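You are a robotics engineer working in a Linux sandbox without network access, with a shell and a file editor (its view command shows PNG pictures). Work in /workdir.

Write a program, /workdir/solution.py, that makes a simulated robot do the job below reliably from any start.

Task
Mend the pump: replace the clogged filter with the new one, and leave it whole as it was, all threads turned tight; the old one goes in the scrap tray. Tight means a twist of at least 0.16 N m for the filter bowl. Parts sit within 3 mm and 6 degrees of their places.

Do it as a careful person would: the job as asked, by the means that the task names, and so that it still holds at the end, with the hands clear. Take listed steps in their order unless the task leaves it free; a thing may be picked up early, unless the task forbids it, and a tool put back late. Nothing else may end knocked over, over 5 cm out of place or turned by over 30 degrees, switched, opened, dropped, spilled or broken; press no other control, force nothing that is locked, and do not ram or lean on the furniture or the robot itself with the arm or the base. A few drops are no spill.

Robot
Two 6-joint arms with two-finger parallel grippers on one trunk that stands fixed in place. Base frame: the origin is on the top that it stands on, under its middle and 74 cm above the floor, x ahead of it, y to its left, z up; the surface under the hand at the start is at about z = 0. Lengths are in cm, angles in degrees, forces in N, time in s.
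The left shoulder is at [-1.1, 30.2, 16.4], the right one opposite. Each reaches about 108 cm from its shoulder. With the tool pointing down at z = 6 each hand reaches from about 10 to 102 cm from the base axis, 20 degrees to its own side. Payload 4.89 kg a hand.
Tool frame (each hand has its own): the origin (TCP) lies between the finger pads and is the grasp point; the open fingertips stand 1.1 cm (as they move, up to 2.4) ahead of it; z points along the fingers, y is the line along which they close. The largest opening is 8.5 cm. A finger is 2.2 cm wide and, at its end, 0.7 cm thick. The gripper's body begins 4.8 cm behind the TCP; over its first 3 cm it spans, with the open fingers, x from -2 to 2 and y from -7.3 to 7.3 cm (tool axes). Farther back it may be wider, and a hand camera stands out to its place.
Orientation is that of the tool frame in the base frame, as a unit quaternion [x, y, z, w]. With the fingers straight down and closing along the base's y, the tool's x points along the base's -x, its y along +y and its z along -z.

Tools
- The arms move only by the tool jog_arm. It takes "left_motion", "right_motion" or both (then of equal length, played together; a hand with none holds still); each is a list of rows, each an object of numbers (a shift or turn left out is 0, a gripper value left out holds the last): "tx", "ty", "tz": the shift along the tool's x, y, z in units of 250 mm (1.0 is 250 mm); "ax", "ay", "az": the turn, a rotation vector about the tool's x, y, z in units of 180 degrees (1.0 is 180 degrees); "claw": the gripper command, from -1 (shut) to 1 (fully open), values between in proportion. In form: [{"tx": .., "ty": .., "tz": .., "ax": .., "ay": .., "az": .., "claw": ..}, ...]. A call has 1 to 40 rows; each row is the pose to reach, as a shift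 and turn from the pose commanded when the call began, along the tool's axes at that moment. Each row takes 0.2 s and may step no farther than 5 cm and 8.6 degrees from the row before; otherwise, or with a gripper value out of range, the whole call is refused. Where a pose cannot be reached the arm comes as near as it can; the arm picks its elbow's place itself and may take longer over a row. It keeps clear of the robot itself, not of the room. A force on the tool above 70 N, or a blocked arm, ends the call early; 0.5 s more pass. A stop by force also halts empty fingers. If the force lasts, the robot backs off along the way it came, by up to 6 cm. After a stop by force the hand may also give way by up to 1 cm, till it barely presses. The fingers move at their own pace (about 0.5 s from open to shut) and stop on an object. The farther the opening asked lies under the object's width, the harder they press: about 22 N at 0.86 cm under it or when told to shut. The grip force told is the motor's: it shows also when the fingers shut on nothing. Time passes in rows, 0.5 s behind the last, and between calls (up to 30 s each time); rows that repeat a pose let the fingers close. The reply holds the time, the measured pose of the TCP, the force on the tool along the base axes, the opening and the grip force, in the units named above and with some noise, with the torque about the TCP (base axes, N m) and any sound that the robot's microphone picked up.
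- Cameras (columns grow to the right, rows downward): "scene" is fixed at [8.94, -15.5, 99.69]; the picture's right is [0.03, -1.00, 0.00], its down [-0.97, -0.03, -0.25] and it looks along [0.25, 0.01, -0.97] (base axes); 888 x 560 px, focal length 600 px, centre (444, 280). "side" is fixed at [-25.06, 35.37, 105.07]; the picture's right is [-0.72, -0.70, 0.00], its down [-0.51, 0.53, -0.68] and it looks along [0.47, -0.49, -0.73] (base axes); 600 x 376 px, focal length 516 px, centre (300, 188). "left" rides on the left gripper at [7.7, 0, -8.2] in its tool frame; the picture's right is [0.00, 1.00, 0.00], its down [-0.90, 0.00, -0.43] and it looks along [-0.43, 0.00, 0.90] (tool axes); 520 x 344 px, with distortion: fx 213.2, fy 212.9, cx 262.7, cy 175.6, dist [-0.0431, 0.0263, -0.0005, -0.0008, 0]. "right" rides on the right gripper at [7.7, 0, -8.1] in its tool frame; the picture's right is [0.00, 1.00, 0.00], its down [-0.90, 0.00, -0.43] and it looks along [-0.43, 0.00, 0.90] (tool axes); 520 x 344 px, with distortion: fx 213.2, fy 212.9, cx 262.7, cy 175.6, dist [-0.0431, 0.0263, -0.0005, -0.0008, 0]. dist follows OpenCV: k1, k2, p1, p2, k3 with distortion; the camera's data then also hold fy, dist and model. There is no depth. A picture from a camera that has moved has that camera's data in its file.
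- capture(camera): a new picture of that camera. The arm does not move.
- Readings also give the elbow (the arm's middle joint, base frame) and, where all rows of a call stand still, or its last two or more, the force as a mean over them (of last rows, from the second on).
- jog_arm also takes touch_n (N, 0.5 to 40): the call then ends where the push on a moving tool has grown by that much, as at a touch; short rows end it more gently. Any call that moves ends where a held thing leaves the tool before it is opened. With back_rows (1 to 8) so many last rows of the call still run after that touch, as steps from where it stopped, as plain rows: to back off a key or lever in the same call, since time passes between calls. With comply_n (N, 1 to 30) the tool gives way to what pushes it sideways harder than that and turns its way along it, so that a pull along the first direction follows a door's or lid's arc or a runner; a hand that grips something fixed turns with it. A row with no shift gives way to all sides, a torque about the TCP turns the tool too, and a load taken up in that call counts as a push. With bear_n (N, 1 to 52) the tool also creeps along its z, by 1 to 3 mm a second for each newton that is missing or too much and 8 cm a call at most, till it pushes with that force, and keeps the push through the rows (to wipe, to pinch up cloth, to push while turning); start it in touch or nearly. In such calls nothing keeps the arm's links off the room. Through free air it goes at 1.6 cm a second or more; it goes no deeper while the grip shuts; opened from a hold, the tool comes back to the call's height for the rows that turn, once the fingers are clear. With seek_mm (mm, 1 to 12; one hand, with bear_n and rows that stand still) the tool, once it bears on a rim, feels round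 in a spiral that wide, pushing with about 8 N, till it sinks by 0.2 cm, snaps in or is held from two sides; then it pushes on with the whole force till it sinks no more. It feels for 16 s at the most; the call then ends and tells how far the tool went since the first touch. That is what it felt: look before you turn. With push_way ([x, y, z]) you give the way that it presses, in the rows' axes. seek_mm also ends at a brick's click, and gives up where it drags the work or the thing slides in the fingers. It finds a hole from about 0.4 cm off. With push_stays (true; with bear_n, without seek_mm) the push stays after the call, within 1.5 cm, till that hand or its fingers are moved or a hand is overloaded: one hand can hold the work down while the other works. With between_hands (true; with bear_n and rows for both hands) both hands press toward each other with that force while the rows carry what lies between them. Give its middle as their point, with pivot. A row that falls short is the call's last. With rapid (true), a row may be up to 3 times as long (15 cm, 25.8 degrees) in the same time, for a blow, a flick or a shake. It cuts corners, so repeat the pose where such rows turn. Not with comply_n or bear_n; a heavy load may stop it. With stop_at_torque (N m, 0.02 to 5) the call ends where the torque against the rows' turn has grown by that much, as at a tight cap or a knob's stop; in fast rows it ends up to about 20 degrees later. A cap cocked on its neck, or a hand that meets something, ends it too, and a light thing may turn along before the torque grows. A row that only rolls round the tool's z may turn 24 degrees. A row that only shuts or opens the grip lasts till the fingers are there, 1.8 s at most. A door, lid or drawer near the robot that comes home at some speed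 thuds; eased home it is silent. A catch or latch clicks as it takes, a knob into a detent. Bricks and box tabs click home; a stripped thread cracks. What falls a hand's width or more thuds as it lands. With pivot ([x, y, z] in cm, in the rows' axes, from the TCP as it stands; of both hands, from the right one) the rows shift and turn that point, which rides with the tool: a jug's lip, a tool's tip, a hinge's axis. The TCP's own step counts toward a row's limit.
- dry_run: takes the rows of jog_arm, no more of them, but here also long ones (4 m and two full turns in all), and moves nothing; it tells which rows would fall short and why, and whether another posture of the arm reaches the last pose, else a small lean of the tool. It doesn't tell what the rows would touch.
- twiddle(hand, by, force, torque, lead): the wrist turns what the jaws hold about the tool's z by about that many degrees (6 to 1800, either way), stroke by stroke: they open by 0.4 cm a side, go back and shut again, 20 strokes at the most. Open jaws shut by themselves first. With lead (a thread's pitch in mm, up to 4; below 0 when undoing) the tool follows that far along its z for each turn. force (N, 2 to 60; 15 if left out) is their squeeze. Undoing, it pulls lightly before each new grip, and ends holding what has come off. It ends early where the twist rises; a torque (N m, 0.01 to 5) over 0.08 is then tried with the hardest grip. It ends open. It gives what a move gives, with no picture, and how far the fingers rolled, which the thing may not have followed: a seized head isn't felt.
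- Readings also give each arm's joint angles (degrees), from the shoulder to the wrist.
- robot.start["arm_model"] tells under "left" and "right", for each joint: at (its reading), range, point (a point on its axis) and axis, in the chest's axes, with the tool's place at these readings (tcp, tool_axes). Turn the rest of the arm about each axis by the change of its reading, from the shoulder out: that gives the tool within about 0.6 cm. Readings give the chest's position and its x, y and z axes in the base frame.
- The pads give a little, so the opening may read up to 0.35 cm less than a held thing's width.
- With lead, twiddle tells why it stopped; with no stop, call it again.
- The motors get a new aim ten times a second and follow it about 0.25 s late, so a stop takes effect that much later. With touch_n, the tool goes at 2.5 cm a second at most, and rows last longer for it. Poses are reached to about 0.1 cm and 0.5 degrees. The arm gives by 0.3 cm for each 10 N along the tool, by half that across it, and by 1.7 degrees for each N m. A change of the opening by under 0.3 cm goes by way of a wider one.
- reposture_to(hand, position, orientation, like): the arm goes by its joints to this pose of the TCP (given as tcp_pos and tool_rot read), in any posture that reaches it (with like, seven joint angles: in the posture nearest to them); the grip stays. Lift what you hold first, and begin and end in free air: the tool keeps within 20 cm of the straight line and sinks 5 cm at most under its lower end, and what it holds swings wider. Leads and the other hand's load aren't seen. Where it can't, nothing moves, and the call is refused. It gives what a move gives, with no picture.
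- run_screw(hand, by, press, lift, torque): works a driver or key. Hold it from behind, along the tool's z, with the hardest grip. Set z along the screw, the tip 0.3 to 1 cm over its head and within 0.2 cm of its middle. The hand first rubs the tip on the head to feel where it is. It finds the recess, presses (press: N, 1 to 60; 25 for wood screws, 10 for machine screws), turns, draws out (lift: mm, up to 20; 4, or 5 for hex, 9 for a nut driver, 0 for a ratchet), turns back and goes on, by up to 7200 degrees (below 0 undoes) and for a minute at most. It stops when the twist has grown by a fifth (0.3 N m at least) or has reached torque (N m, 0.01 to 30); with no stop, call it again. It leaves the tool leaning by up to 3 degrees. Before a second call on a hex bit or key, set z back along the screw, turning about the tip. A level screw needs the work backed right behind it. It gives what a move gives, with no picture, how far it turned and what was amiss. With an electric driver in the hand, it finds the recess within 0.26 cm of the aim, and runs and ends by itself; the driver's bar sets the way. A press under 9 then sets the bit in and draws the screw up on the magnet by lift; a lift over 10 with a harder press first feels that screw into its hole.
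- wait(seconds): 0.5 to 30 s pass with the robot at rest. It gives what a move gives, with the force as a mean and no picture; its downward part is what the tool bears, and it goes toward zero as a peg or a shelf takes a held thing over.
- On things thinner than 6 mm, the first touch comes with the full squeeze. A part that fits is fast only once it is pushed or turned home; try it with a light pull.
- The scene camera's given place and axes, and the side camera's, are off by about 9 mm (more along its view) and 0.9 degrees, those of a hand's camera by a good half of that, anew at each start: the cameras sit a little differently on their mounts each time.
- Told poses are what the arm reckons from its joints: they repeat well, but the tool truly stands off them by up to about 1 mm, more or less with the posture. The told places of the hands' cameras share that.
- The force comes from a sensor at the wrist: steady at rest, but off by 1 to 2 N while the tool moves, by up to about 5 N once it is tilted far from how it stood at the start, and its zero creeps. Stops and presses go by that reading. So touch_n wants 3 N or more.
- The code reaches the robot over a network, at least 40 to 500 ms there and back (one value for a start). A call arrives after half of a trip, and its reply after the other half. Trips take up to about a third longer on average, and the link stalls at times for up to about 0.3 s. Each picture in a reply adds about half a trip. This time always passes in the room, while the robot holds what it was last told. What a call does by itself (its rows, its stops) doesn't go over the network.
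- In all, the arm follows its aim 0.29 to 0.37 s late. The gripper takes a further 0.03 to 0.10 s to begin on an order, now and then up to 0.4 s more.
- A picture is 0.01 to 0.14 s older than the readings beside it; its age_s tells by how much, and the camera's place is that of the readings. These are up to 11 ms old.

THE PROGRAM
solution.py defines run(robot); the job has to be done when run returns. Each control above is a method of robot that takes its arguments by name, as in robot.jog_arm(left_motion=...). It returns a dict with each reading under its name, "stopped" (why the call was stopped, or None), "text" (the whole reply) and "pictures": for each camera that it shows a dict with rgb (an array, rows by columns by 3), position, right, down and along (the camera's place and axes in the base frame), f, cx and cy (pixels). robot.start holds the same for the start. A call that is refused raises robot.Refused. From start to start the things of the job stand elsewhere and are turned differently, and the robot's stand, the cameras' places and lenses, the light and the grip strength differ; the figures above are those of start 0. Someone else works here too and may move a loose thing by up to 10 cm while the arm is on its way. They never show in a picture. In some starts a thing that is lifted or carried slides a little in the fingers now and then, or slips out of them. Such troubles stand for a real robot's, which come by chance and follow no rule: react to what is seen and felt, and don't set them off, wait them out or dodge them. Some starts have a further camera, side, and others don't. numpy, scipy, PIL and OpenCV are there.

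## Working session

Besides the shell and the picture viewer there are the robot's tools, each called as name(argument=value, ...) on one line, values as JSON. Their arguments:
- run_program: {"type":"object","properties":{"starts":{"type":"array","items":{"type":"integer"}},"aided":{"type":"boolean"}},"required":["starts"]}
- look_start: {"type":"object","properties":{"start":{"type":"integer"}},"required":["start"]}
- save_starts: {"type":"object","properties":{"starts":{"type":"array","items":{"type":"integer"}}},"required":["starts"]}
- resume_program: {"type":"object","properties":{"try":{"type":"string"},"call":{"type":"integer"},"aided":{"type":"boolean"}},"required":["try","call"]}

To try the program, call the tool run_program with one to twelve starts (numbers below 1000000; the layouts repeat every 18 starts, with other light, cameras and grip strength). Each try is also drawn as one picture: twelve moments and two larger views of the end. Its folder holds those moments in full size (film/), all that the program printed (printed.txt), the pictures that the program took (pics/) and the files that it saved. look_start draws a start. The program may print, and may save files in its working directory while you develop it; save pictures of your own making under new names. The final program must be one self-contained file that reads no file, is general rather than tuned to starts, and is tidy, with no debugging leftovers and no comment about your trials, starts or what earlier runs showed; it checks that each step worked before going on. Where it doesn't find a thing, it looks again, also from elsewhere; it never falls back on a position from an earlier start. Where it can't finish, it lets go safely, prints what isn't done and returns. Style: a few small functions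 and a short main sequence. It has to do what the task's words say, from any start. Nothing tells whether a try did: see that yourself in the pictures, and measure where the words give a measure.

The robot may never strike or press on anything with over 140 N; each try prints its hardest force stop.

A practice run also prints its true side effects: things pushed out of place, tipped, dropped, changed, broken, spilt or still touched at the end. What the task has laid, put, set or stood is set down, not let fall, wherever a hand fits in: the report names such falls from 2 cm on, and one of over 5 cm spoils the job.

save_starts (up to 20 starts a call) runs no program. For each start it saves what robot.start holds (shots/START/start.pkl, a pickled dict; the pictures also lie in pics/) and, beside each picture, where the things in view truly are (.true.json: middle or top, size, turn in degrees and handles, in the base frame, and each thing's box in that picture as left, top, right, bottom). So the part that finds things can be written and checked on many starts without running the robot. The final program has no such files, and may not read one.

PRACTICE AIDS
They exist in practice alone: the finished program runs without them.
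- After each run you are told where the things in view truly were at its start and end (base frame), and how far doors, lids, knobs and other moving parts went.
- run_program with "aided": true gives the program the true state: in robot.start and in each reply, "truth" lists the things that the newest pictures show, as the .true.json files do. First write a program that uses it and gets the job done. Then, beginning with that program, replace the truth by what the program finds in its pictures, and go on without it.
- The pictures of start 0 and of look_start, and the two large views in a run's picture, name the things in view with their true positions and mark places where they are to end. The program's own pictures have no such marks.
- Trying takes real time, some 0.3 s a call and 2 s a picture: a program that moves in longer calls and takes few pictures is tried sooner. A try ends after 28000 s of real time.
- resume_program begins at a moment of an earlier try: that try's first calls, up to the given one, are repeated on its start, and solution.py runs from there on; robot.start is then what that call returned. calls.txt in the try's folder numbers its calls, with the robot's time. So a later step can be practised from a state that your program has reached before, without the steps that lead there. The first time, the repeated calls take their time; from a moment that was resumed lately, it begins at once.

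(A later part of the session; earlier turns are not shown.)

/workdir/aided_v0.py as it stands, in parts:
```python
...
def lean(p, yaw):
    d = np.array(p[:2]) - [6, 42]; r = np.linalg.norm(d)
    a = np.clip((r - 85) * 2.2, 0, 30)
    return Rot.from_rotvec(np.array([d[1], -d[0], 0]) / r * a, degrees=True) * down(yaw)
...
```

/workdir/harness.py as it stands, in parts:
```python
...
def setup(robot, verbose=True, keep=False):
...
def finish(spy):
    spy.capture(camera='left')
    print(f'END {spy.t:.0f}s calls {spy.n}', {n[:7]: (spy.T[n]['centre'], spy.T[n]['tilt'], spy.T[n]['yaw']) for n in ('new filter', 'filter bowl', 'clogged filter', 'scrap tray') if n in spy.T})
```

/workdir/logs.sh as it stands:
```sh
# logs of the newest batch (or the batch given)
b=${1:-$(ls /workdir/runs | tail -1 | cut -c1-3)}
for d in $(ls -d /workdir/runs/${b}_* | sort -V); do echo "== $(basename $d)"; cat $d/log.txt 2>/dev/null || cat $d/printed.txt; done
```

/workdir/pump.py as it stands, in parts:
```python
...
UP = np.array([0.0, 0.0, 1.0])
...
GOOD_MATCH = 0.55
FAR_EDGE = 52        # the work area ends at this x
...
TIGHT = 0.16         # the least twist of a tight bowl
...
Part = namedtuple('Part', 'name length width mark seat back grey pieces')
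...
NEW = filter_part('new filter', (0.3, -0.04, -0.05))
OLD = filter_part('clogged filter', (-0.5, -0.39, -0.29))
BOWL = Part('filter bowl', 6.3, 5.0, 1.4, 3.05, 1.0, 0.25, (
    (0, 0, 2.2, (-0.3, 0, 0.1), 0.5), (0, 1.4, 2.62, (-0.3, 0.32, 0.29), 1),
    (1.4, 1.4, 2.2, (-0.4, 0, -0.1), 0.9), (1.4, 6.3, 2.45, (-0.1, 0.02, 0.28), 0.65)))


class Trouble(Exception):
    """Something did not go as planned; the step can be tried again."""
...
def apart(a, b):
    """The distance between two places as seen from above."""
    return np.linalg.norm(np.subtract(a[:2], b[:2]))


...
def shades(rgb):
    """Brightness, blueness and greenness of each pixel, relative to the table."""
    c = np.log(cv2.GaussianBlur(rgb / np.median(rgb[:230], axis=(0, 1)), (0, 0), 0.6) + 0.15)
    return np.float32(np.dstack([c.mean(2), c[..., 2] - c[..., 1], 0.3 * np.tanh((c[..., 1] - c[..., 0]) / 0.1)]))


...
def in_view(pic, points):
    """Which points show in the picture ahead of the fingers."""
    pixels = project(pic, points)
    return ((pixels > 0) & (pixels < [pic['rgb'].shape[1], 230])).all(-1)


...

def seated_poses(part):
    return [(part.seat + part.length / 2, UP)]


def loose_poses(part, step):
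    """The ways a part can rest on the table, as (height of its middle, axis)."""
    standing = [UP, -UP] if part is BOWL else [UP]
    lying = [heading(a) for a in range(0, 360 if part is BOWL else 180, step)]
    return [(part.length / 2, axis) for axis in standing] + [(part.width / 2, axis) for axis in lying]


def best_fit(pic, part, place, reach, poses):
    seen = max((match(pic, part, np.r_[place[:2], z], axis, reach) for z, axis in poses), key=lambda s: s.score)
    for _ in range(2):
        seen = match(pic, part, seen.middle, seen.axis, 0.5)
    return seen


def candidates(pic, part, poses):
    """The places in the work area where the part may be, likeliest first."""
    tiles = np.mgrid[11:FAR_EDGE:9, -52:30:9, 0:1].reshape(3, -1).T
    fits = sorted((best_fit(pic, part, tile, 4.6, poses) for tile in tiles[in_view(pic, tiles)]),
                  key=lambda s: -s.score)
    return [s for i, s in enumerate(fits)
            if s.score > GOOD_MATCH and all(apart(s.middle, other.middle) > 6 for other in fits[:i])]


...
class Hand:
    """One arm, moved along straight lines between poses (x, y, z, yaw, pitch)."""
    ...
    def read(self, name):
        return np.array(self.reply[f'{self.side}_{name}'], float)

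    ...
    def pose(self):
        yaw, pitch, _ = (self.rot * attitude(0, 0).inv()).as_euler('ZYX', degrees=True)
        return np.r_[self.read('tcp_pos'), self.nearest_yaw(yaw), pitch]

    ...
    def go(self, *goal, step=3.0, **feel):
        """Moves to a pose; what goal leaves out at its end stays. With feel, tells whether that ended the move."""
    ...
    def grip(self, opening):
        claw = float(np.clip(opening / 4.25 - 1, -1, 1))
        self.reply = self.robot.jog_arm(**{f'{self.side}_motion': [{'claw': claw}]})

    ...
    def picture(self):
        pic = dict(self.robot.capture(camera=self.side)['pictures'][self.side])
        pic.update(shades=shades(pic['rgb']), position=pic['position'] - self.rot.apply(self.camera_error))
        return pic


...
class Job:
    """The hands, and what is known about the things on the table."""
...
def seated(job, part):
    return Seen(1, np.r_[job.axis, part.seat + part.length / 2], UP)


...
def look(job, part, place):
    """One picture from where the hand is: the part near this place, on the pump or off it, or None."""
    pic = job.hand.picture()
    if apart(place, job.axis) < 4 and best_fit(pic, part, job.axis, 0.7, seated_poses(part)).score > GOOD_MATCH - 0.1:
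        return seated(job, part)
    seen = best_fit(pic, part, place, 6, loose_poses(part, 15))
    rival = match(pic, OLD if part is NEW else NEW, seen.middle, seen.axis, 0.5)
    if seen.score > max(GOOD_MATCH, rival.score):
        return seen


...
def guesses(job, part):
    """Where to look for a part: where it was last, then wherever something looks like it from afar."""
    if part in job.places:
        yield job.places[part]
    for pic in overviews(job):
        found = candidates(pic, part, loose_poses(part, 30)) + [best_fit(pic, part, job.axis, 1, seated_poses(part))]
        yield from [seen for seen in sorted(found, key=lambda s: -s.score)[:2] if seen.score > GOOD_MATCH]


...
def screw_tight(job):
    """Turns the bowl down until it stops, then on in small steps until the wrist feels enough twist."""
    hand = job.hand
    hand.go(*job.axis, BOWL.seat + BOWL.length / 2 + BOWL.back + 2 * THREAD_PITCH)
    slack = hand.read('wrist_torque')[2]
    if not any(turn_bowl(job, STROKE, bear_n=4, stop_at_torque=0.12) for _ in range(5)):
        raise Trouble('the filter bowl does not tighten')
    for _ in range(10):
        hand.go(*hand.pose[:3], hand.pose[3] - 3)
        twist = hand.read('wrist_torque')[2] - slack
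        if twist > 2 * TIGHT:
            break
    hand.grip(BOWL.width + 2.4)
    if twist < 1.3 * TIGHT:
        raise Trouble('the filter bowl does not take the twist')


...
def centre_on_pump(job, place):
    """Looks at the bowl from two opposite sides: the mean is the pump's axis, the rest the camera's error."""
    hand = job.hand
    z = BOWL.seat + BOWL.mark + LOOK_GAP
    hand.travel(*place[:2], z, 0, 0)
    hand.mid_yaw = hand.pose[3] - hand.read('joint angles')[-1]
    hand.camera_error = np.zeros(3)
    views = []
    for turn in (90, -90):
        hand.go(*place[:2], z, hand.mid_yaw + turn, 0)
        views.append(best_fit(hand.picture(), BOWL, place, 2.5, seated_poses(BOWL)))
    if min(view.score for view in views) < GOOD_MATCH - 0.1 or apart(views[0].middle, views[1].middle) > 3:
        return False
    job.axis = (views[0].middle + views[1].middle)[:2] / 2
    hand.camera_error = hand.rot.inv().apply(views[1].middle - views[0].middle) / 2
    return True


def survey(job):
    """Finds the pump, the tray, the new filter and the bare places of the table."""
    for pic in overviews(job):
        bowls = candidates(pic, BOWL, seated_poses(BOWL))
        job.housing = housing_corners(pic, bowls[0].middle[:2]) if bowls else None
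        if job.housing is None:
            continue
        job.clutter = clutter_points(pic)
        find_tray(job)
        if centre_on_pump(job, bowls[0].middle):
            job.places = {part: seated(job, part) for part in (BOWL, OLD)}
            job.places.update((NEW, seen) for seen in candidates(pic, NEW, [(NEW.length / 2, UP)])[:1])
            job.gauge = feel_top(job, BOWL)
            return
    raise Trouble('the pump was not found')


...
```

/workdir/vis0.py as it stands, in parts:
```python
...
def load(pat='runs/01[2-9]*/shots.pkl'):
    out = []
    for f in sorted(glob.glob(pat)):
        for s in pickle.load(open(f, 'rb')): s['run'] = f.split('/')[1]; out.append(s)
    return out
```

```bash
cd /workdir && cat -n pump.py | sed -n 695,720p; sh logs.sh 016 | cut -c1-260; cat /tmp/t.py; cat vis0.py; ls my | head -50; nproc; free -g
```

```text
   695	def get_done(job, step):
   696	    """Tries a step until it has worked. Between tries, and before giving up, the hand lets go safely."""
   697	    for _ in range(TRIES):
   698	        if works(job, step):
   699	            return True
   700	        if not any(works(job, let_go) for _ in range(3)):
   701	            break
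   702	    return False
   703	
   704	
   705	def run(robot):
   706	    job = Job(robot)
   707	    steps = [make_room, survey, remove_bowl, scrap_old_filter, fit_new_filter, fit_bowl, stand_back]
   708	    while steps and get_done(job, steps[0]):
   709	        steps.pop(0)
   710	    print('Not done: ' + ', '.join(step.__name__ for step in steps) if steps else 'The pump is mended.')
== 016_start1
[16 34s] centre_on_pump True axis [ 27.48 -15.82] cam [ 0.2  -0.38 -0.  ] mid -57
[20 44s] feel_top filter bowl 2.27 F [ 0.2 -0.4  0.5]
   [45 121s] filter bowl: [27.5, -15.9, 6.9]->[27.6, -15.7, 8.2] tilt 1->4 in hand [0.0, -0.0, 1.3]->[0.1, -0.1, 1.3] open 4.84->4.84
   [51 133s] filter bowl: [30.5, 2.1, 3.3]->[30.5, 1.9, 3.2] tilt 4->0 in hand [0.0, -0.0, 1.4]->[0.2, -0.0, 1.5] open 4.84->7.04
   seek [ 27.44 -16.1    7.4  -57.13   0.1 ]  [' [-0.05, -0.17, -0.01]']
[101 232s] feel_top new filter 2.30 F [-0.4 -0.5  0.4]
   [105 239s] filter bowl: [30.5, 1.9, 3.2]->[20.9, 1.8, 3.2] tilt 0->0 in hand [-0.2, -0.2, 11.0]->[4.9, -8.2, 7.2] open 8.48->8.48
[106 239s] look filter bowl NONE near [30.5   2.15] truth [20.9, 1.8, 3.2] tilt 0
   [122 272s] filter bowl: [20.8, 1.8, 13.2]->[27.4, -15.8, 12.4] tilt 0->0 in hand [0.1, -0.0, 1.0]->[0.0, 0.0, 1.8] open 4.84->4.8
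   seek [ 27.49 -16.07   8.71 -56.97   0.51]  [' [-0.03, -0.27, -0.19]']
[148 374s] screw_tight ['N-197/7.22', 'N-197/6.78', 'Y-60/6.69', 0.15, 0.19, 0.17, 0.22, 0.29, 0.32, 0.32, 0.61]
[152 383s] feel_top filter bowl 2.28 F [-0.3 -1.1  0.2]
The pump is mended.
END 385s calls 154 {'new fil': ([27.5, -16.1, 6.1], 0, 109.0), 'filter ': ([27.5, -16.0, 6.2], 0, -31.0), 'clogged': ([35.2, -37.6, 2.6], 0, -165.0), 'scrap t': ([35.6, -37.5, 1.6], 0, -108.0)}
== 016_start2
[16 33s] centre_on_pump True axis [ 27.72 -15.96] cam [ 0.15  0.29 -0.  ] mid -57
[20 42s] feel_top filter bowl 2.27 F [-0.7  0.2 -0.5]
[24 46s] look filter bowl 0.72 ax [0. 0. 1.] err [-0.62 -0.41 -3.05] z 13.4 yaw -146
[27 48s] look filter bowl 0.68 ax [0. 0. 1.] err [-0.56 -0.41 -3.05] z 10.4 yaw -146
[30 52s] look filter bowl 0.61 ax [0. 0. 1.] err [-0.6  -0.38 -3.05] z 8.6 yaw -146
remove_bowl: the fingers missed the filter bowl
[38 65s] look filter bowl 0.67 ax [0. 0. 1.] err [-0.61 -0.43 -3.05] z 10.4 yaw -147
[41 69s] look filter bowl 0.62 ax [0. 0. 1.] err [-0.57 -0.44 -3.05] z 8.7 yaw -147
remove_bowl: the fingers missed the filter bowl
[49 82s] look filter bowl 0.69 ax [0. 0. 1.] err [-0.57 -0.42 -3.05] z 10.4 yaw -146
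[52 86s] look filter bowl 0.60 ax [0. 0. 1.] err [-0.59 -0.44 -3.05] z 8.6 yaw -146
remove_bowl: the fingers missed the filter bowl
[60 99s] look filter bowl 0.69 ax [0. 0. 1.] err [-0.59 -0.4  -3.05] z 10.4 yaw -147
[63 103s] look filter bowl 0.61 ax [0. 0. 1.] err [-0.61 -0.42 -3.05] z 8.7 yaw -147
remove_bowl: the fingers missed the filter bowl
[71 116s] look filter bowl 0.68 ax [0. 0. 1.] err [-0.63 -0.43 -3.05] z 10.4 yaw -146
[74 120s] look filter bowl 0.61 ax [0. 0. 1.] err [-0.6  -0.48 -3.05] z 8.7 yaw -146
remove_bowl: the fingers missed the filter bowl
Not done: remove_bowl, scrap_old_filter, fit_new_filter, fit_bowl, stand_back
END 130s calls 79 {'new fil': ([24.7, 5.3, 2.2], 0, 20.0), 'filter ': ([27.5, -16.0, 6.2], 0, -90.0), 'clogged': ([27.5, -16.0, 6.1], 0, -90.0), 'scrap t': ([15.7, -25.7, 1.6], 0, -90.0)}
== 016_start3
[16 34s] centre_on_pump True axis [ 27.44 -15.85] cam [ 0.22  0.42 -0.  ] mid -57
[20 43s] feel_top filter bowl 2.37 F [-0.3 -0.1 -0.6]
   seek [ 27.64 -16.4    7.58 -55.58   1.15]  ['h: [0.13, -0.4, -0.05]']
[99 220s] feel_top new filter 2.39 F [-0.9  0.3 -0.2]
[139 326s] screw_tight ['N-197/7.59', 'N-197/7.16', 'Y-60/6.87', 0.1, 0.16, 0.19, 0.22, 0.26, 0.23, 0.29, 0.31, 0.3, 0.57]
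[143 335s] feel_top filter bowl 2.38 F [-0.9  0.1 -0.1]
The pump is mended.
END 337s calls 145 {'new fil': ([27.5, -16.1, 6.1], 0, 172.0), 'filter ': ([27.5, -16.0, 6.2], 0, 15.0), 'clogged': ([28.8, -35.8, 2.6], 0, -127.0), 'scrap t': ([29.2, -36.0, 1.6], 0, -77.0)}
== 016_start5
[16 33s] centre_on_pump True axis [ 27.54 -15.89] cam [ 0.24 -0.59 -0.  ] mid -57
[20 42s] feel_top filter bowl 2.36 F [0.2 0.  0. ]
[98 197s] feel_top new filter 2.37 F [0.9 0.1 0.3]
   [114 226s] filter bowl: [27.5, -15.9, 6.9]->[27.5, -16.0, 6.8] tilt 3->0 in hand [-0.0, 0.0, 1.0]->[-0.1, -0.2, 1.1] open 4.88->7.08
[135 293s] screw_tight ['N-197/7.58', 'N-197/7.29', 'Y-60/7.03', 0.17, 0.19, 0.24, 0.27, 0.3, 0.29, 0.49]
[139 301s] feel_top filter bowl 2.38 F [ 0.2  0.5 -0.2]
The pump is mended.
END 304s calls 141 {'new fil': ([27.5, -16.0, 6.1], 0, -9.0), 'filter ': ([27.5, -16.0, 6.2], 0, 15.0), 'clogged': ([26.6, -37.1, 2.6], 0, -151.0), 'scrap t': ([26.6, -36.8, 1.6], 0, -111.0)}
== 016_start6
[16 32s] centre_on_pump True axis [ 27.67 -15.9 ] cam [0.31 0.51 0.  ] mid -57
[20 42s] feel_top filter bowl 2.31 F [ 0.   0.  -0.1]
   [44 114s] filter bowl: [27.5, -16.0, 6.6]->[27.5, -15.8, 6.9] tilt 0->4 in hand [-0.2, 0.1, 1.3]->[-0.1, 0.1, 1.2] open 4.83->4.8
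   [51 129s] filter bowl: [30.7, 2.3, 3.4]->[30.6, 2.0, 3.2] tilt 6->0 in hand [-0.1, 0.0, 1.3]->[0.2, 0.0, 1.5] open 4.8->6.99
[98 203s] feel_top new filter 2.32 F [0.2 0.1 0. ]
[136 305s] screw_tight ['N-197/7.59', 'N-197/7.30', 'Y-60/6.98', 0.15, 0.15, 0.19, 0.22, 0.22, 0.29, 0.29, 0.43]
[140 314s] feel_top filter bowl 2.33 F [ 0.4 -0.2  0. ]
The pump is mended.
END 316s calls 142 {'new fil': ([27.5, -15.9, 6.1], 0, 154.0), 'filter ': ([27.5, -16.0, 6.2], 0, 19.0), 'clogged': ([35.7, -38.1, 2.6], 0, -136.0), 'scrap t': ([36.4, -38.9, 1.6], 0, -97.0)}
== 016_start10
[16 30s] centre_on_pump True axis [ 27.6  -15.81] cam [ 0.33  0.56 -0.  ] mid -57
[20 40s] feel_top filter bowl 2.34 F [ 0.4  0.  -0.4]
[100 193s] feel_top new filter 2.35 F [ 0.1  0.4 -0.2]
   [104 198s] filter bowl: [30.5, 2.2, 3.2]->[29.3, 9.1, 3.2] tilt 0->0 in hand [0.0, -0.0, 11.0]->[6.4, 2.7, 7.3] open 8.52->8.52
[105 198s] look filter bowl NONE near [30.59  2.22] truth [29.3, 9.1, 3.2] tilt 0
[147 311s] screw_tight ['N-196/7.60', 'N-197/7.27', 'Y-52/7.08', 0.12, 0.13, 0.14, 0.22, 0.27, 0.3, 0.26, 0.32, 0.85]
[151 319s] feel_top filter bowl 2.34 F [ 0.3 -0.1 -0.1]
The pump is mended.
END 321s calls 153 {'new fil': ([27.5, -15.9, 6.1], 0, 154.0), 'filter ': ([27.5, -16.0, 6.2], 0, -46.0), 'clogged': ([34.8, -36.9, 2.6], 0, 179.0), 'scrap t': ([35.2, -37.3, 1.6], 0, -126.0)}
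== 016_start13
[16 28s] centre_on_pump True axis [ 27.71 -15.91] cam [ 0.22  0.13 -0.  ] mid -57
[20 37s] feel_top filter bowl 2.34 F [0.4 0.3 0. ]
   [44 106s] filter bowl: [27.5, -16.0, 6.6]->[27.6, -15.8, 6.9] tilt 0->3 in hand [-0.3, 0.1, 1.4]->[-0.3, 0.0, 1.3] open 4.84->4.8
   [45 110s] filter bowl: [27.6, -15.8, 6.9]->[27.8, -15.4, 8.2] tilt 3->6 in hand [-0.3, 0.0, 1.3]->[-0.1, 0.0, 1.4] open 4.8->4.8
   [51 121s] filter bowl: [38.7, 0.2, 3.4]->[38.5, -0.2, 3.2] tilt 6->0 in hand [-0.1, -0.0, 1.4]->[0.3, 0.1, 1.5] open 4.8->7.0
   [83 141s] clogged filter: [27.7, -16.0, 12.7]->[39.0, -43.0, 12.8] tilt 1->12 in hand [0.1, 0.0, 1.5]->[0.1, -0.1, 1.5] open 2.79->2.79
   [109 154s] clogged filter: [39.0, -43.3, 2.8]->[39.8, -43.4, 2.6] tilt 12->0 in hand [0.1, -0.1, 1.5]->[-0.6, -0.1, 1.9] open 2.79->4.88
[131 158s] look clogged filter 0.87 ax [0. 0. 1.] err [ 0.46  0.02 -0.4 ] z 13.4 yaw -7
[175 199s] feel_top new filter 2.35 F [ 0.2 -0.2 -1.1]
[214 296s] screw_tight ['N-197/7.61', 'N-197/7.18', 'Y-56/6.88', 0.12, 0.15, 0.2, 0.22, 0.26, 0.3, 0.3, 0.32, 1.29]
[218 304s] feel_top filter bowl 2.35 F [ 0.1  0.  -1.1]
The pump is mended.
END 306s calls 220 {'new fil': ([27.5, -15.9, 6.1], 0, 67.0), 'filter ': ([27.5, -16.0, 6.2], 0, 24.0), 'clogged': ([39.8, -43.4, 2.6], 0, 176.0), 'scrap t': ([39.4, -43.1, 1.6], 0, -124.0)}
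== 016_start17
[16 32s] centre_on_pump True axis [ 27.51 -16.01] cam [0.52 0.72 0.  ] mid -57
[20 42s] feel_top filter bowl 2.43 F [-0.4  0.   0. ]
   [45 114s] filter bowl: [27.5, -15.9, 6.8]->[27.5, -15.7, 6.9] tilt 1->6 in hand [-0.2, 0.0, 1.1]->[-0.2, -0.0, 1.2] open 4.8->4.8
   [47 117s] filter bowl: [27.5, -15.7, 6.9]->[27.5, -16.0, 6.8] tilt 6->0 in hand [-0.2, -0.0, 1.2]->[0.1, -0.1, 1.3] open 4.8->6.84
[104 224s] feel_top new filter 2.42 F [ 0.3 -0.4  0.2]
[140 320s] screw_tight ['N-197/7.64', 'N-197/7.31', 'Y-64/7.14', 0.25, 0.25, 0.27, 0.31, 0.32, 0.78]
[144 329s] feel_top filter bowl 2.41 F [ 0.2 -0.3 -0.8]
The pump is mended.
END 332s calls 146 {'new fil': ([27.5, -16.0, 6.1], 0, 127.0), 'filter ': ([27.5, -16.0, 6.2], 0, -49.0), 'clogged': ([24.8, -36.0, 2.6], 0, -149.0), 'scrap t': ([24.9, -36.6, 1.6], 0, -91.0)}
import sys; sys.path.insert(0,'/workdir')
import pickle,glob
from vis0 import load
from pump import *
import pump
np.set_printoptions(precision=2, suppress=True, linewidth=200)
pairs=[];olds=[]
S=load()
c=[s['pic'] for s in S if s['tag']=='collar']; pairs+=list(zip(c[0::2],c[1::2]))
c=[s['pic'] for s in S if s['tag']=='old']; olds+=list(zip(c[0::2],c[1::2]))
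ims=[]
for f in sorted(glob.glob('runs/01[46]*/looks.pkl')):
    L=pickle.load(open(f,'rb')); c=[s['pic'] for s in L if s['tag']=='centre_on_pump']; pairs.append(c)
    if 'start2/' in f or 'start13' in f or 'start10' in f:
        for p in c+[[s['pic'] for s in L if s['tag']=='look'][0]]: ims.append(p['rgb'][...,::-1])
cv2.imwrite('my/a.png',np.vstack([np.hstack(ims[i:i+3]) for i in range(0,9,3)]))
for p in pairs+olds:
    for q in p: q['shades']=shades(q['rgb'])
pickle.dump((pairs,olds),open('my/pairs.pkl','wb'))
def ev(name,part,pairs):
    R=[[best_fit(q,part,np.array([27.5,-16]),2,seated_poses(part)) for q in p] for p in pairs]
    e=np.array([(a.middle+b.middle)[:2]/2-[27.5,-16] for a,b in R]); sc=np.array([[a.score,b.score] for a,b in R])
    print(name,'mean',e.mean(0),'sd',e.std(0),'score min',sc.min(0),'med',np.median(sc,0)); return e
e=ev('bowl',BOWL,pairs); print(e.T)
e2=ev('old',OLD,olds); print(e2.T); print((e[:11]-e2).T)
import numpy as np, cv2, pickle, glob
def project(pic, pts):
    d = np.asarray(pts, float) - pic['position']
    z = np.maximum(d @ pic['along'], 1e-3); x = d @ pic['right'] / z; y = d @ pic['down'] / z
    k1, k2, p1, p2, k3 = pic['dist']; r2 = np.minimum(x * x + y * y, 4); g = 1 + r2 * (k1 + r2 * (k2 + r2 * k3))
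    return np.stack([pic['cx'] + pic['f'] * (x * g + 2 * p1 * x * y + p2 * (r2 + 2 * x * x)), pic['cy'] + pic['fy'] * (y * g + p1 * (r2 + 2 * y * y) + 2 * p2 * x * y)], -1)
def plan(pic, img, c, half, z, res):
    t = np.arange(-half, half + 1e-6, res); X, Y = np.meshgrid(c[0] + t, c[1] + t)
    return cv2.remap(img, project(pic, np.dstack([X, Y, np.full_like(X, z)])).astype(np.float32), None, cv2.INTER_CUBIC)
def load(pat='runs/01[2-9]*/shots.pkl'):
    out = []
    for f in sorted(glob.glob(pat)):
        for s in pickle.load(open(f, 'rb')): s['run'] = f.split('/')[1]; out.append(s)
    return out
a.png
over_00.png
over_01.png
over_02.png
over_03.png
over_04.png
over_05.png
over_06.png
over_07.png
over_08.png
over_09.png
over_10.png
pairs.pkl
sheet0.png
sheet1.png
sheet2.png
2
               total        used        free      shared  buff/cache   available
Mem:               3           0           3           0           0           3
Swap:              0           0           0
```

View /workdir/my/a.png

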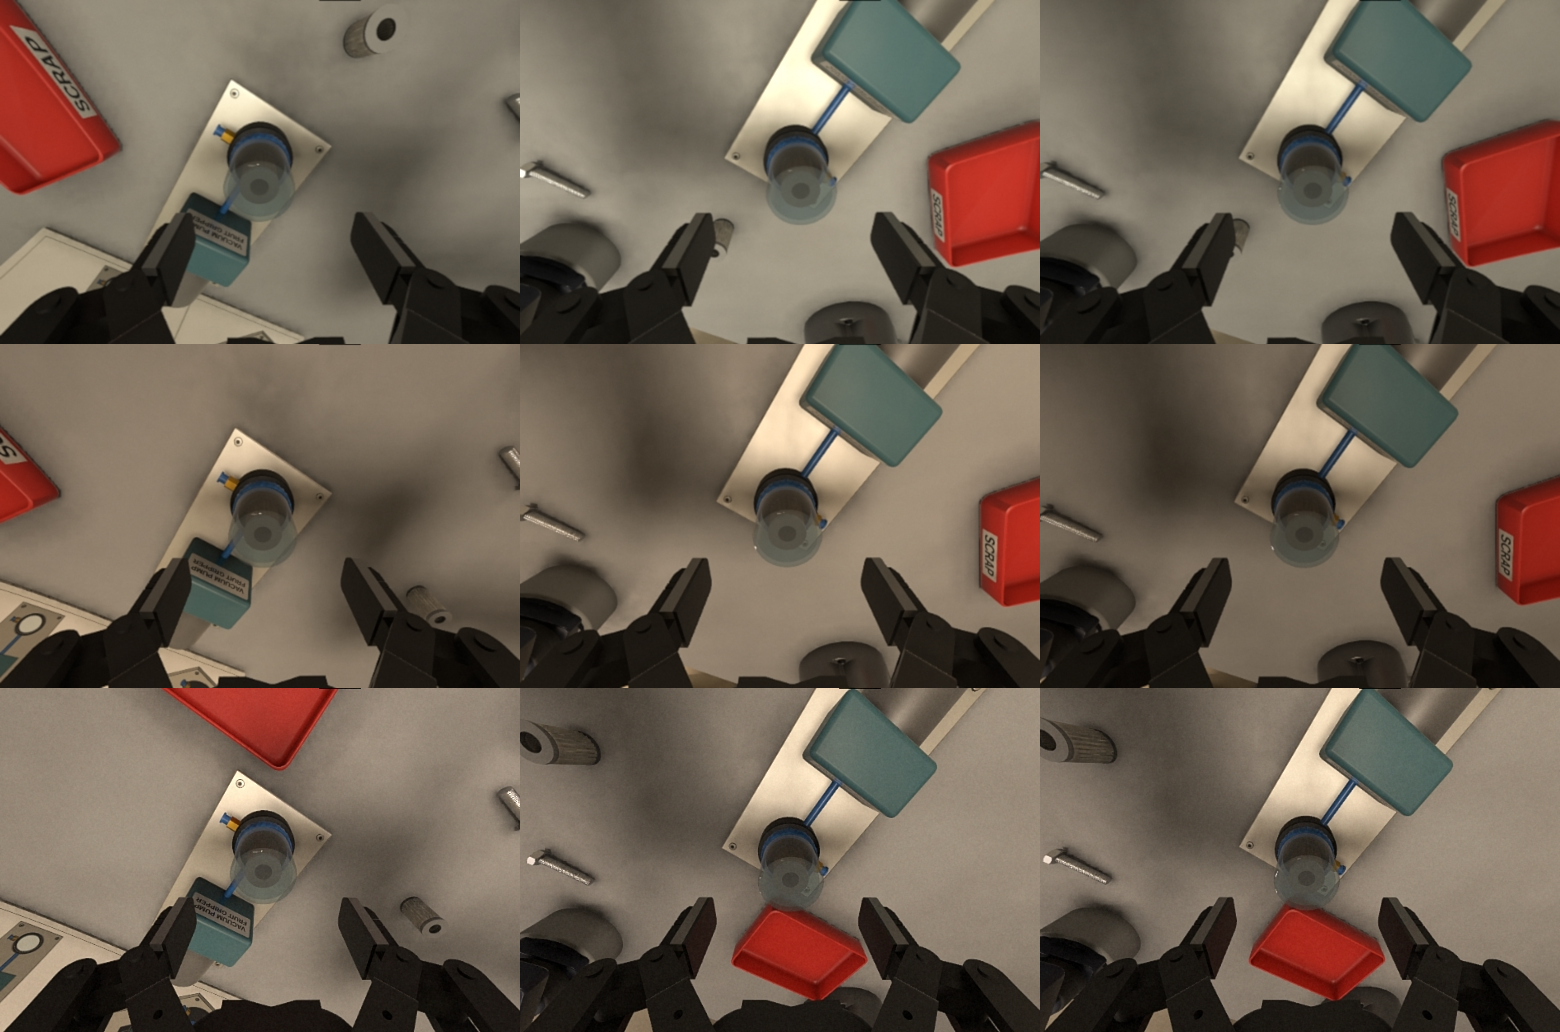

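```bash
cd /workdir && cat > /tmp/v.py <<'E'
import sys; sys.path.insert(0,'/workdir')
import pickle
from pump import *
pairs,olds=pickle.load(open('my/pairs.pkl','rb'))
print(len(pairs),len(olds))
ims=[]
for p in [pairs[0],pairs[5],pairs[-4],pairs[-1]]+[olds[0],olds[5]]:
    for q in p:
        c=q['rgb'][100:240,200:330]
        ims.append(cv2.resize(np.clip(c*1.4,0,255).astype(np.uint8)[...,::-1],None,fx=3,fy=3,interpolation=cv2.INTER_CUBIC))
cv2.imwrite('my/a.png',np.vstack([np.hstack(ims[i:i+4]) for i in range(0,12,4)]))
E
python3 /tmp/v.py
```

```text
20 11
```

View /workdir/my/a.png

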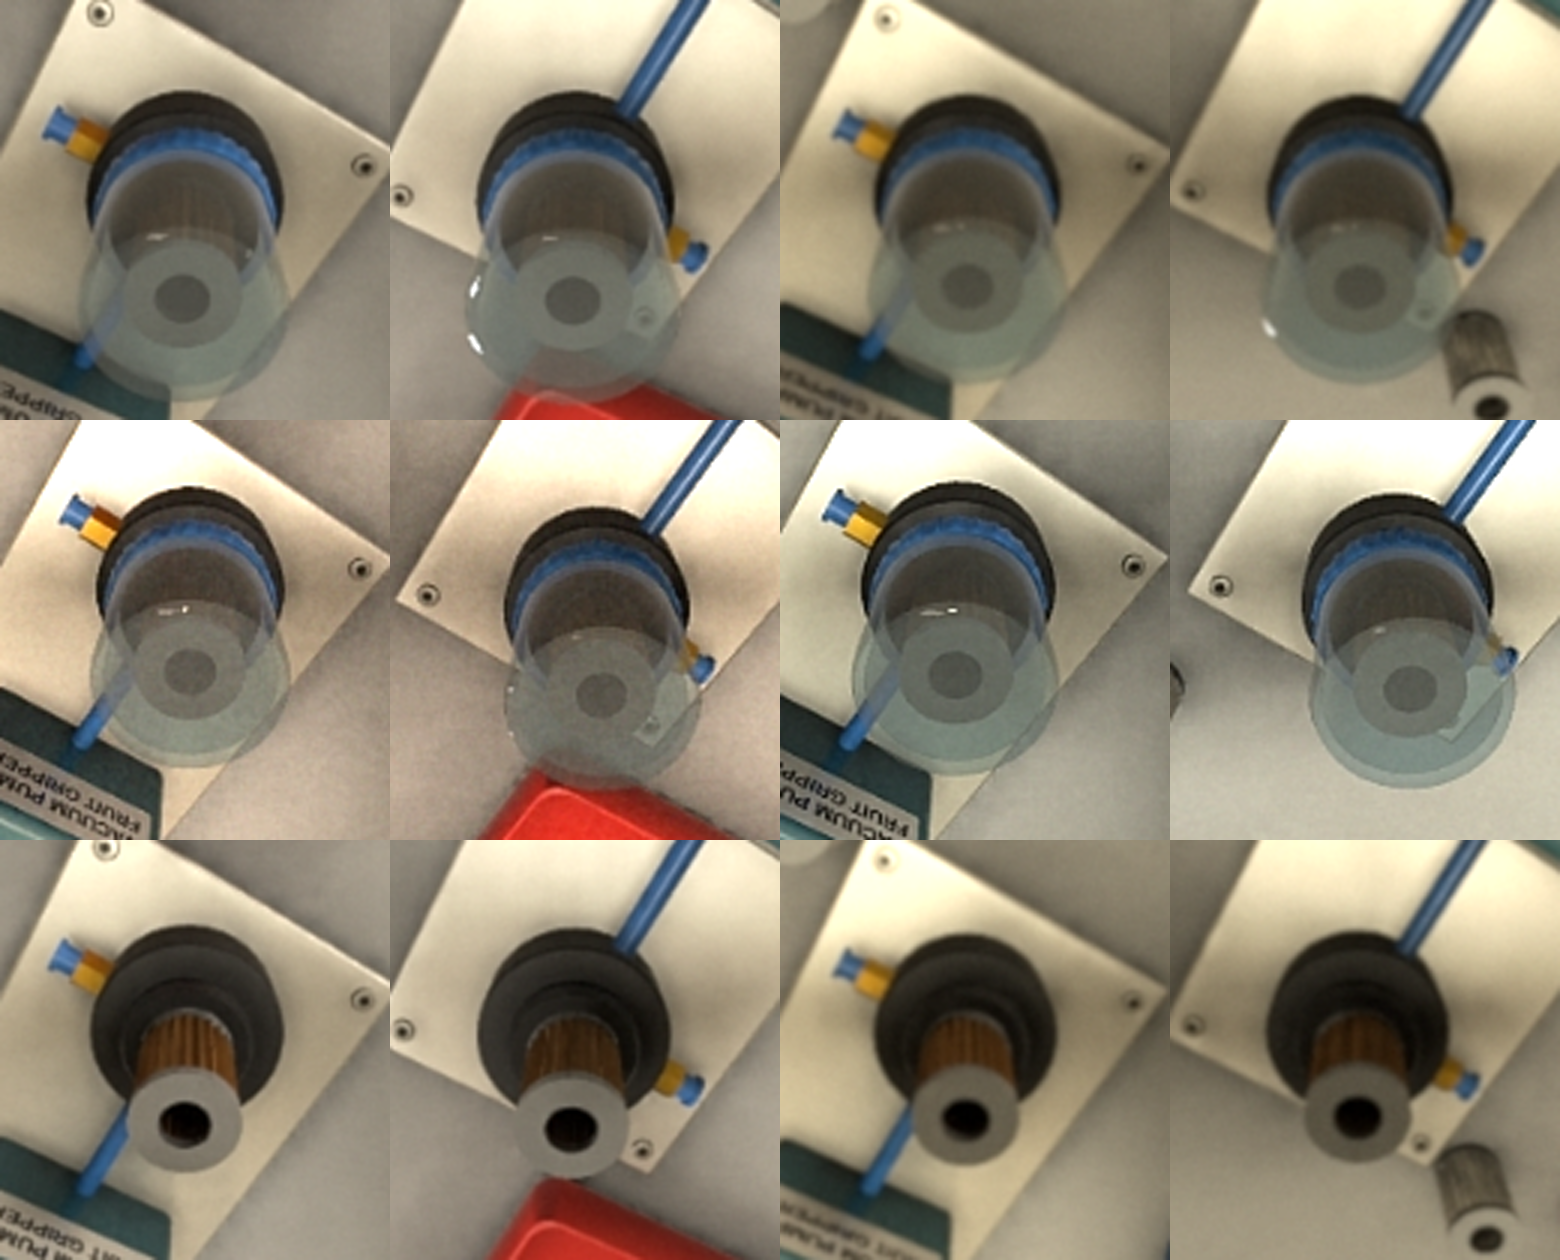

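```bash
cd /workdir && cat > /tmp/h.py <<'E'
import sys; sys.path.insert(0,'/workdir')
import pickle,itertools
from pump import *
np.set_printoptions(precision=2, suppress=True, linewidth=200)
pairs,olds=pickle.load(open('my/pairs.pkl','rb'))
def mounted(part,head,grey=None,extra=()):
    return part._replace(grey=grey or part.grey,pieces=tuple((a-part.seat,b-part.seat,*r) for a,b,*r in head)+part.pieces+extra)
def ev(name,part,pairs):
    R=[[best_fit(q,part,np.array([27.5,-16]),1.5,seated_poses(part)) for q in p] for p in pairs]
    e=np.array([(a.middle+b.middle)[:2]/2-[27.5,-16] for a,b in R]); sc=np.array([[a.score,b.score] for a,b in R])
    print(name,'mean',e.mean(0),'sd',e.std(0),'score min',sc.min(0),'med',np.median(sc,0)); return e
if __name__=='__main__':
    ev('old plain',OLD,olds)
    for r,z0,z1 in itertools.product((2.9,3.0,3.1),(0.5,1.0),(2.8,3.05)):
        ev(f'old {r} {z0} {z1}',mounted(OLD,((z0,z1,r,(-1.3,0,0),1),)),olds)
E
python3 /tmp/h.py
```

```text
old plain mean [-0.02 -0.05] sd [0.1  0.08] score min [0.69 0.75] med [0.74 0.8 ]
old 2.9 0.5 2.8 mean [-0.02 -0.01] sd [0.1  0.07] score min [0.74 0.74] med [0.79 0.79]
old 2.9 0.5 3.05 mean [-0.02 -0.02] sd [0.1  0.07] score min [0.75 0.75] med [0.8  0.79]
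old 2.9 1.0 2.8 mean [-0.02 -0.01] sd [0.1  0.07] score min [0.72 0.72] med [0.78 0.77]
old 2.9 1.0 3.05 mean [-0.01 -0.02] sd [0.1  0.07] score min [0.73 0.73] med [0.79 0.78]
old 3.0 0.5 2.8 mean [-0.02 -0.03] sd [0.1  0.07] score min [0.78 0.77] med [0.81 0.81]
old 3.0 0.5 3.05 mean [-0.02 -0.03] sd [0.1  0.07] score min [0.79 0.77] med [0.81 0.81]
old 3.0 1.0 2.8 mean [-0.02 -0.03] sd [0.1  0.07] score min [0.76 0.76] med [0.8 0.8]
old 3.0 1.0 3.05 mean [-0.02 -0.03] sd [0.1  0.07] score min [0.77 0.76] med [0.8 0.8]
old 3.1 0.5 2.8 mean [-0.02 -0.04] sd [0.1  0.07] score min [0.78 0.78] med [0.81 0.81]
old 3.1 0.5 3.05 mean [-0.02 -0.04] sd [0.1  0.08] score min [0.77 0.77] med [0.81 0.8 ]
old 3.1 1.0 2.8 mean [-0.02 -0.04] sd [0.1  0.07] score min [0.79 0.78] med [0.8 0.8]
old 3.1 1.0 3.05 mean [-0.02 -0.04] sd [0.1  0.08] score min [0.77 0.77] med [0.8  0.79]
```

```bash
cd /workdir && cat > /tmp/h2.py <<'E'
import sys; sys.path.insert(0,'/tmp')
from h import *
H=((0.5,3.0,3.05,(-1.3,0,0),1),)
e0=ev('bowl plain',BOWL,pairs)
for g in (0.25,0.5,0.75,1):
    e=ev(f'bowl head g{g}',mounted(BOWL,H,g),pairs)
print(e.T)
eo=ev('old',mounted(OLD,H),olds); print(eo.T); print((e[:11]-eo).T)
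# how far the axis estimate depends on the scale of the camera error
E
python3 /tmp/h2.py
```

```text
bowl plain mean [-0.    0.06] sd [0.12 0.08] score min [0.68 0.48] med [0.74 0.7 ]
bowl head g0.25 mean [0.   0.09] sd [0.12 0.08] score min [0.57 0.48] med [0.64 0.68]
bowl head g0.5 mean [0.02 0.04] sd [0.11 0.08] score min [0.61 0.5 ] med [0.67 0.7 ]
bowl head g0.75 mean [0.02 0.02] sd [0.11 0.09] score min [0.65 0.53] med [0.68 0.73]
bowl head g1 mean [0.02 0.  ] sd [0.11 0.09] score min [0.67 0.57] med [0.7  0.75]
[[-0.11 -0.09 -0.02 -0.07 -0.15 -0.1   0.18  0.01  0.07 -0.1   0.09  0.04 -0.01  0.11  0.23  0.02  0.16 -0.06  0.09  0.17]
 [-0.08 -0.05 -0.13 -0.09 -0.08  0.09  0.01 -0.12  0.12 -0.06 -0.01 -0.07  0.13  0.17  0.07 -0.05 -0.    0.11  0.02  0.09]]
old mean [-0.02 -0.04] sd [0.1  0.08] score min [0.79 0.78] med [0.81 0.8 ]
[[-0.12 -0.08 -0.   -0.04 -0.15 -0.08  0.18  0.01  0.07 -0.1   0.1 ]
 [-0.06 -0.05 -0.11 -0.09 -0.09  0.07  0.   -0.1   0.14 -0.07 -0.03]]
[[ 0.01 -0.01 -0.02 -0.03  0.   -0.02 -0.   -0.01 -0.    0.   -0.01]
 [-0.01 -0.   -0.02  0.    0.01  0.03  0.01 -0.02 -0.03  0.01  0.02]]
```

```bash
cd /workdir && cp pump.py my/pump_v1.py && python3 - <<'E'
import re
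s=open('pump.py').read()
def rep(a,b,n=1):
    global s
    assert s.count(a)==n,(a,s.count(a))
    s=s.replace(a,b)
rep('''    (1.4, 1.4, 2.2, (-0.4, 0, -0.1), 0.9), (1.4, 6.3, 2.45, (-0.1, 0.02, 0.28), 0.65)))
''','''    (1.4, 1.4, 2.2, (-0.4, 0, -0.1), 0.9), (1.4, 6.3, 2.45, (-0.1, 0.02, 0.28), 0.65)))
BARE = Part('bare spigot', 2.0, 1.1, 2.0, 3.9, 0, 1.0, ((0, 2.0, 0.55, (-1.3, 0, 0), 1),))
''')
rep('''def seated_poses(part):
    return [(part.seat + part.length / 2, UP)]


''','')
rep('''def candidates(pic, part, poses):
    """The places in the work area where the part may be, likeliest first."""
    tiles = np.mgrid[11:FAR_EDGE:9, -52:30:9, 0:1].reshape(3, -1).T
    fits = sorted((best_fit(pic, part, tile, 4.6, poses) for tile in tiles[in_view(pic, tiles)]),
                  key=lambda s: -s.score)
''','''def seated_fit(pic, part, place, reach):
    """The best fit of the part together with the pump's black head under it."""
    head = (0.5 - part.seat, 3.0 - part.seat, 3.05, (-1.3, 0, 0), 1)
    whole = part._replace(grey=1.0, pieces=(head, *part.pieces))
    return best_fit(pic, whole, place, reach, [(part.seat + part.length / 2, UP)])


def part_on_pump(pic, axis):
    return max((BOWL, OLD, NEW, BARE), key=lambda part: seated_fit(pic, part, axis, 0.7).score)


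def candidates(pic, part, fit, **how):
    """The places in the work area where the part may be, likeliest first."""
    tiles = np.mgrid[11:FAR_EDGE:9, -52:30:9, 0:1].reshape(3, -1).T
    fits = sorted((fit(pic, part, tile, 4.6, **how) for tile in tiles[in_view(pic, tiles)]), key=lambda s: -s.score)
''')
rep('''    if apart(place, job.axis) < 4 and best_fit(pic, part, job.axis, 0.7, seated_poses(part)).score > GOOD_MATCH - 0.1:
''','''    if apart(place, job.axis) < 4 and part_on_pump(pic, job.axis) is part:
''')
rep('''    if seen.score > max(GOOD_MATCH, rival.score):
''','''    if seen.score > max(GOOD_MATCH, rival.score) and apart(seen.middle, job.axis) > 3.5:
''')
rep('''        found = candidates(pic, part, loose_poses(part, 30)) + [best_fit(pic, part, job.axis, 1, seated_poses(part))]
        yield from [seen for seen in sorted(found, key=lambda s: -s.score)[:2] if seen.score > GOOD_MATCH]
''','''        yield from candidates(pic, part, best_fit, poses=loose_poses(part, 30))[:2]
        if part_on_pump(pic, job.axis) is part:
            yield seated(job, part)
''')
rep('''        views.append(best_fit(hand.picture(), BOWL, place, 2.5, seated_poses(BOWL)))''','''        views.append(seated_fit(hand.picture(), BOWL, place, 2.5))''')
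rep('''candidates(pic, BOWL, seated_poses(BOWL))''','''candidates(pic, BOWL, seated_fit)''')
rep('''candidates(pic, NEW, [(NEW.length / 2, UP)])[:1])''','''candidates(pic, NEW, best_fit, poses=[(NEW.length / 2, UP)])[:1])''')
rep('''    for _ in range(10):
        hand.go(*hand.pose[:3], hand.pose[3] - 3)
        twist = hand.read('wrist_torque')[2] - slack
        if twist > 2 * TIGHT:
''','''    for _ in range(16):
        hand.go(*hand.pose[:3], hand.pose[3] - 2)
        twist = hand.read('wrist_torque')[2] - slack
        if twist > 1.7 * TIGHT:
''')
open('pump.py','w').write(s)
E
cat > /tmp/e.py <<'E'
import sys; sys.path.insert(0,'/workdir')
import pickle,glob,time
from vis0 import load
from pump import *
np.set_printoptions(precision=2, suppress=True, linewidth=200)
# overview detection of the seated bowl in all overview pictures
S=load(); print({s['tag'] for s in S})
P=[(s['run'],s['tag'],s['pic'],s['truth']) for s in S if s['tag'].startswith('over')]
for f in sorted(glob.glob('runs/01[46]*/looks.pkl')):
    P+=[(f.split('/')[1],s['tag'],s['pic'],s['truth']) for s in pickle.load(open(f,'rb')) if s['tag']=='overviews']
for run,tag,p,T in P:
    p['shades']=shades(p['rgb']); t=time.time()
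    c=candidates(p,BOWL,seated_fit)
    print(run,tag,T['filter bowl']['centre'],[(round(s.score,2),s.middle[:2].round(1).tolist()) for s in c],[round(seated_fit(p,q,np.array([27.5,-16]),1).score,2) for q in (BOWL,OLD,NEW,BARE)],round(time.time()-t,1))
E
python3 /tmp/e.py
```

```text
{'hold bowl', 'bowl', 'over2', 'over', 'lying new filter', 'lying clogged filter', 'lying filter bowl', 'look clogged filter', 'over3', 'look new filter', 'old', 'look filter bowl', 'collar'}
012_start20 over [27.5, -16.0, 6.2] [(0.82, [27.7, -16.3])] [0.82, 0.36, 0.33, 0.41] 1.3
012_start20 over2 [40.1, 2.9, 2.6] [] [0.34, 0.5, 0.48, 0.75] 1.4
012_start20 over3 [40.1, 2.9, 2.6] [] [0.27, 0.45, 0.51, 0.72] 0.8
012_start25 over [27.5, -16.0, 6.2] [(0.77, [27.8, -16.3])] [0.78, 0.39, 0.36, 0.42] 1.5
012_start25 over2 [41.5, 2.0, 2.6] [] [0.3, 0.51, 0.48, 0.72] 1.6
012_start25 over3 [41.5, 2.0, 2.6] [] [0.23, 0.39, 0.45, 0.7] 0.9
012_start27 over [27.5, -16.0, 6.2] [(0.82, [27.9, -15.7])] [0.82, 0.38, 0.34, 0.42] 1.6
012_start27 over2 [40.1, 3.2, 2.6] [] [0.31, 0.49, 0.44, 0.72] 1.5
012_start27 over3 [40.1, 3.2, 2.6] [] [0.21, 0.42, 0.46, 0.69] 1.0
013_start18 over [27.5, -16.0, 6.2] [(0.76, [26.9, -16.3])] [0.76, 0.4, 0.39, 0.45] 1.5
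013_start18 over2 [40.6, 2.5, 2.6] [] [0.28, 0.49, 0.46, 0.71] 1.3
013_start18 over3 [40.6, 2.5, 2.6] [] [0.26, 0.36, 0.41, 0.61] 0.7
013_start19 over [27.5, -16.0, 6.2] [(0.79, [27.3, -15.8])] [0.79, 0.41, 0.38, 0.46] 1.3
013_start19 over2 [40.4, 2.6, 2.5] [] [0.34, 0.5, 0.48, 0.74] 1.3
013_start19 over3 [40.4, 2.6, 2.5] [] [0.28, 0.41, 0.47, 0.7] 0.9
013_start23 over [27.5, -16.0, 6.2] [(0.74, [28.0, -16.0])] [0.74, 0.37, 0.35, 0.41] 1.2
013_start23 over2 [38.7, 2.2, 2.5] [] [0.25, 0.51, 0.47, 0.67] 1.5
013_start23 over3 [38.7, 2.2, 2.5] [] [0.23, 0.35, 0.42, 0.62] 0.8
013_start24 over [27.5, -16.0, 6.2] [(0.72, [28.0, -16.1])] [0.73, 0.41, 0.38, 0.46] 1.5
013_start24 over2 [40.2, 2.9, 2.5] [] [0.27, 0.54, 0.5, 0.72] 1.5
013_start24 over3 [40.2, 2.9, 2.5] [] [0.21, 0.38, 0.44, 0.63] 1.0
013_start26 over [27.5, -16.0, 6.2] [(0.8, [27.3, -16.4])] [0.8, 0.38, 0.33, 0.4] 1.5
013_start26 over2 [40.7, 2.6, 2.6] [] [0.32, 0.49, 0.46, 0.73] 1.6
013_start26 over3 [40.7, 2.6, 2.6] [] [0.26, 0.47, 0.51, 0.71] 1.0
013_start28 over [27.5, -16.0, 6.2] [(0.76, [27.7, -15.9])] [0.76, 0.38, 0.33, 0.4] 1.3
013_start28 over2 [38.6, 0.6, 2.5] [] [0.29, 0.52, 0.48, 0.73] 1.1
013_start28 over3 [38.6, 0.6, 2.5] [] [0.26, 0.41, 0.48, 0.7] 0.7
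013_start34 over [27.5, -16.0, 6.2] [(0.77, [27.2, -16.2])] [0.77, 0.38, 0.35, 0.41] 1.3
013_start34 over2 [39.5, 2.8, 2.6] [] [0.31, 0.51, 0.48, 0.73] 1.4
013_start34 over3 [39.5, 2.8, 2.6] [] [0.24, 0.39, 0.45, 0.68] 1.0
013_start35 over [27.5, -16.0, 6.2] [(0.76, [27.7, -16.3])] [0.76, 0.38, 0.36, 0.42] 1.5
013_start35 over2 [39.5, 2.8, 2.5] [] [0.29, 0.51, 0.48, 0.74] 1.3
013_start35 over3 [39.5, 2.8, 2.5] [] [0.23, 0.42, 0.47, 0.7] 0.9
014_start0 overviews [27.5, -16.0, 6.2] [(0.8, [27.5, -16.2])] [0.8, 0.4, 0.35, 0.44] 1.4
016_start1 overviews [27.5, -16.0, 6.2] [(0.76, [27.3, -16.3])] [0.76, 0.41, 0.39, 0.45] 1.3
016_start1 overviews [20.9, 1.8, 3.2] [] [0.29, 0.73, 0.79, 0.6] 1.3
016_start10 overviews [27.5, -16.0, 6.2] [(0.78, [27.4, -15.4])] [0.78, 0.39, 0.39, 0.44] 1.2
016_start10 overviews [29.3, 9.1, 3.2] [(0.56, [28.8, 7.9])] [0.28, 0.71, 0.8, 0.62] 1.3
016_start13 overviews [27.5, -16.0, 6.2] [(0.75, [27.4, -16.0])] [0.76, 0.43, 0.4, 0.47] 1.1
016_start17 overviews [27.5, -16.0, 6.2] [(0.77, [27.1, -15.3])] [0.77, 0.37, 0.34, 0.4] 1.5
016_start2 overviews [27.5, -16.0, 6.2] [(0.73, [27.6, -15.7])] [0.73, 0.4, 0.39, 0.44] 1.6
016_start3 overviews [27.5, -16.0, 6.2] [(0.77, [27.2, -15.6])] [0.77, 0.38, 0.38, 0.43] 1.4
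016_start5 overviews [27.5, -16.0, 6.2] [(0.78, [27.4, -16.5])] [0.78, 0.39, 0.34, 0.42] 1.5
016_start6 overviews [27.5, -16.0, 6.2] [(0.77, [27.2, -15.4])] [0.77, 0.4, 0.39, 0.45] 1.5
```

```bash
cd /workdir && cat >> harness.py <<'E'

import os, json
def scenario():
    """Takes the next line of /tmp/scen.json (a list) as this try's test faults."""
    import fcntl
    if not os.path.exists('/tmp/scen.json'): return {}
    with open('/tmp/scen.json', 'r+') as f:
        fcntl.flock(f, fcntl.LOCK_EX); q = json.load(f); sc = q.pop(0) if q else {}
        f.seek(0); f.truncate(); json.dump(q, f)
    print('SCENARIO', sc)
    init = pump.Job.__init__; J = []
    def keep(self, robot): init(self, robot); J.append(self)
    pump.Job.__init__ = keep
    if 'offset' in sc:
        put = pump.put_on_pump; done = set()
        def off(job, play):
            if job.held in done: return put(job, play)
            done.add(job.held); true = job.axis; part = job.held; job.axis = true + sc['offset']
            try: put(job, play)
            finally: job.axis = true
            job.places[part] = pump.seated(job, part)
        pump.put_on_pump = off
    drops = sc.get('drop', [])   # [name, nth carry, fraction]
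    travel = pump.Hand.travel; count = {}
    def carry(self, x, y, z, yaw, pitch):
        job = J[0]; here = self.pose
        if job.held and pump.apart(here, (x, y)) > 5:
            n = count[job.held.name] = count.get(job.held.name, 0) + 1
            for name, nth, frac, *lean in drops:
                if job.held.name.startswith(name) and nth == n:
                    self.go(*here[:2], pump.TRAVEL_Z)
                    self.go(*(here[:2] + frac * (np.array([x, y]) - here[:2])), pump.TRAVEL_Z, here[3], lean[0] if lean else 0)
                    self.grip(8.5); self.grip(0)
                    if lean: self.go(*self.pose[:4], 0)
                    SPY.capture(camera='scene')
                    raise pump.Trouble('TEST DROP')
        travel(self, x, y, z, yaw, pitch)
    pump.Hand.travel = carry
    return sc
E
cat > solution.py <<'E'
import sys
sys.path.insert(0, '/workdir')
import pump, harness
def run(robot):
    spy = harness.setup(robot, verbose=False, keep=True)
    harness.scenario()
    pump.run(spy)
    harness.finish(spy)
E
cat > /tmp/scen.json <<'E'
[{"offset":[0.35,0]},{"offset":[-0.3,0.4]},{"drop":[["new",1,0.5,15]]},{"drop":[["clog",1,0.5,15]]},{"drop":[["filter",1,0.6,25]]},{"drop":[["filter",2,0.5]]},{"drop":[["new",1,0.85]]},{"drop":[["clog",1,0.2],["new",1,0.2]]}]
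E
```

```text
(no output)
```

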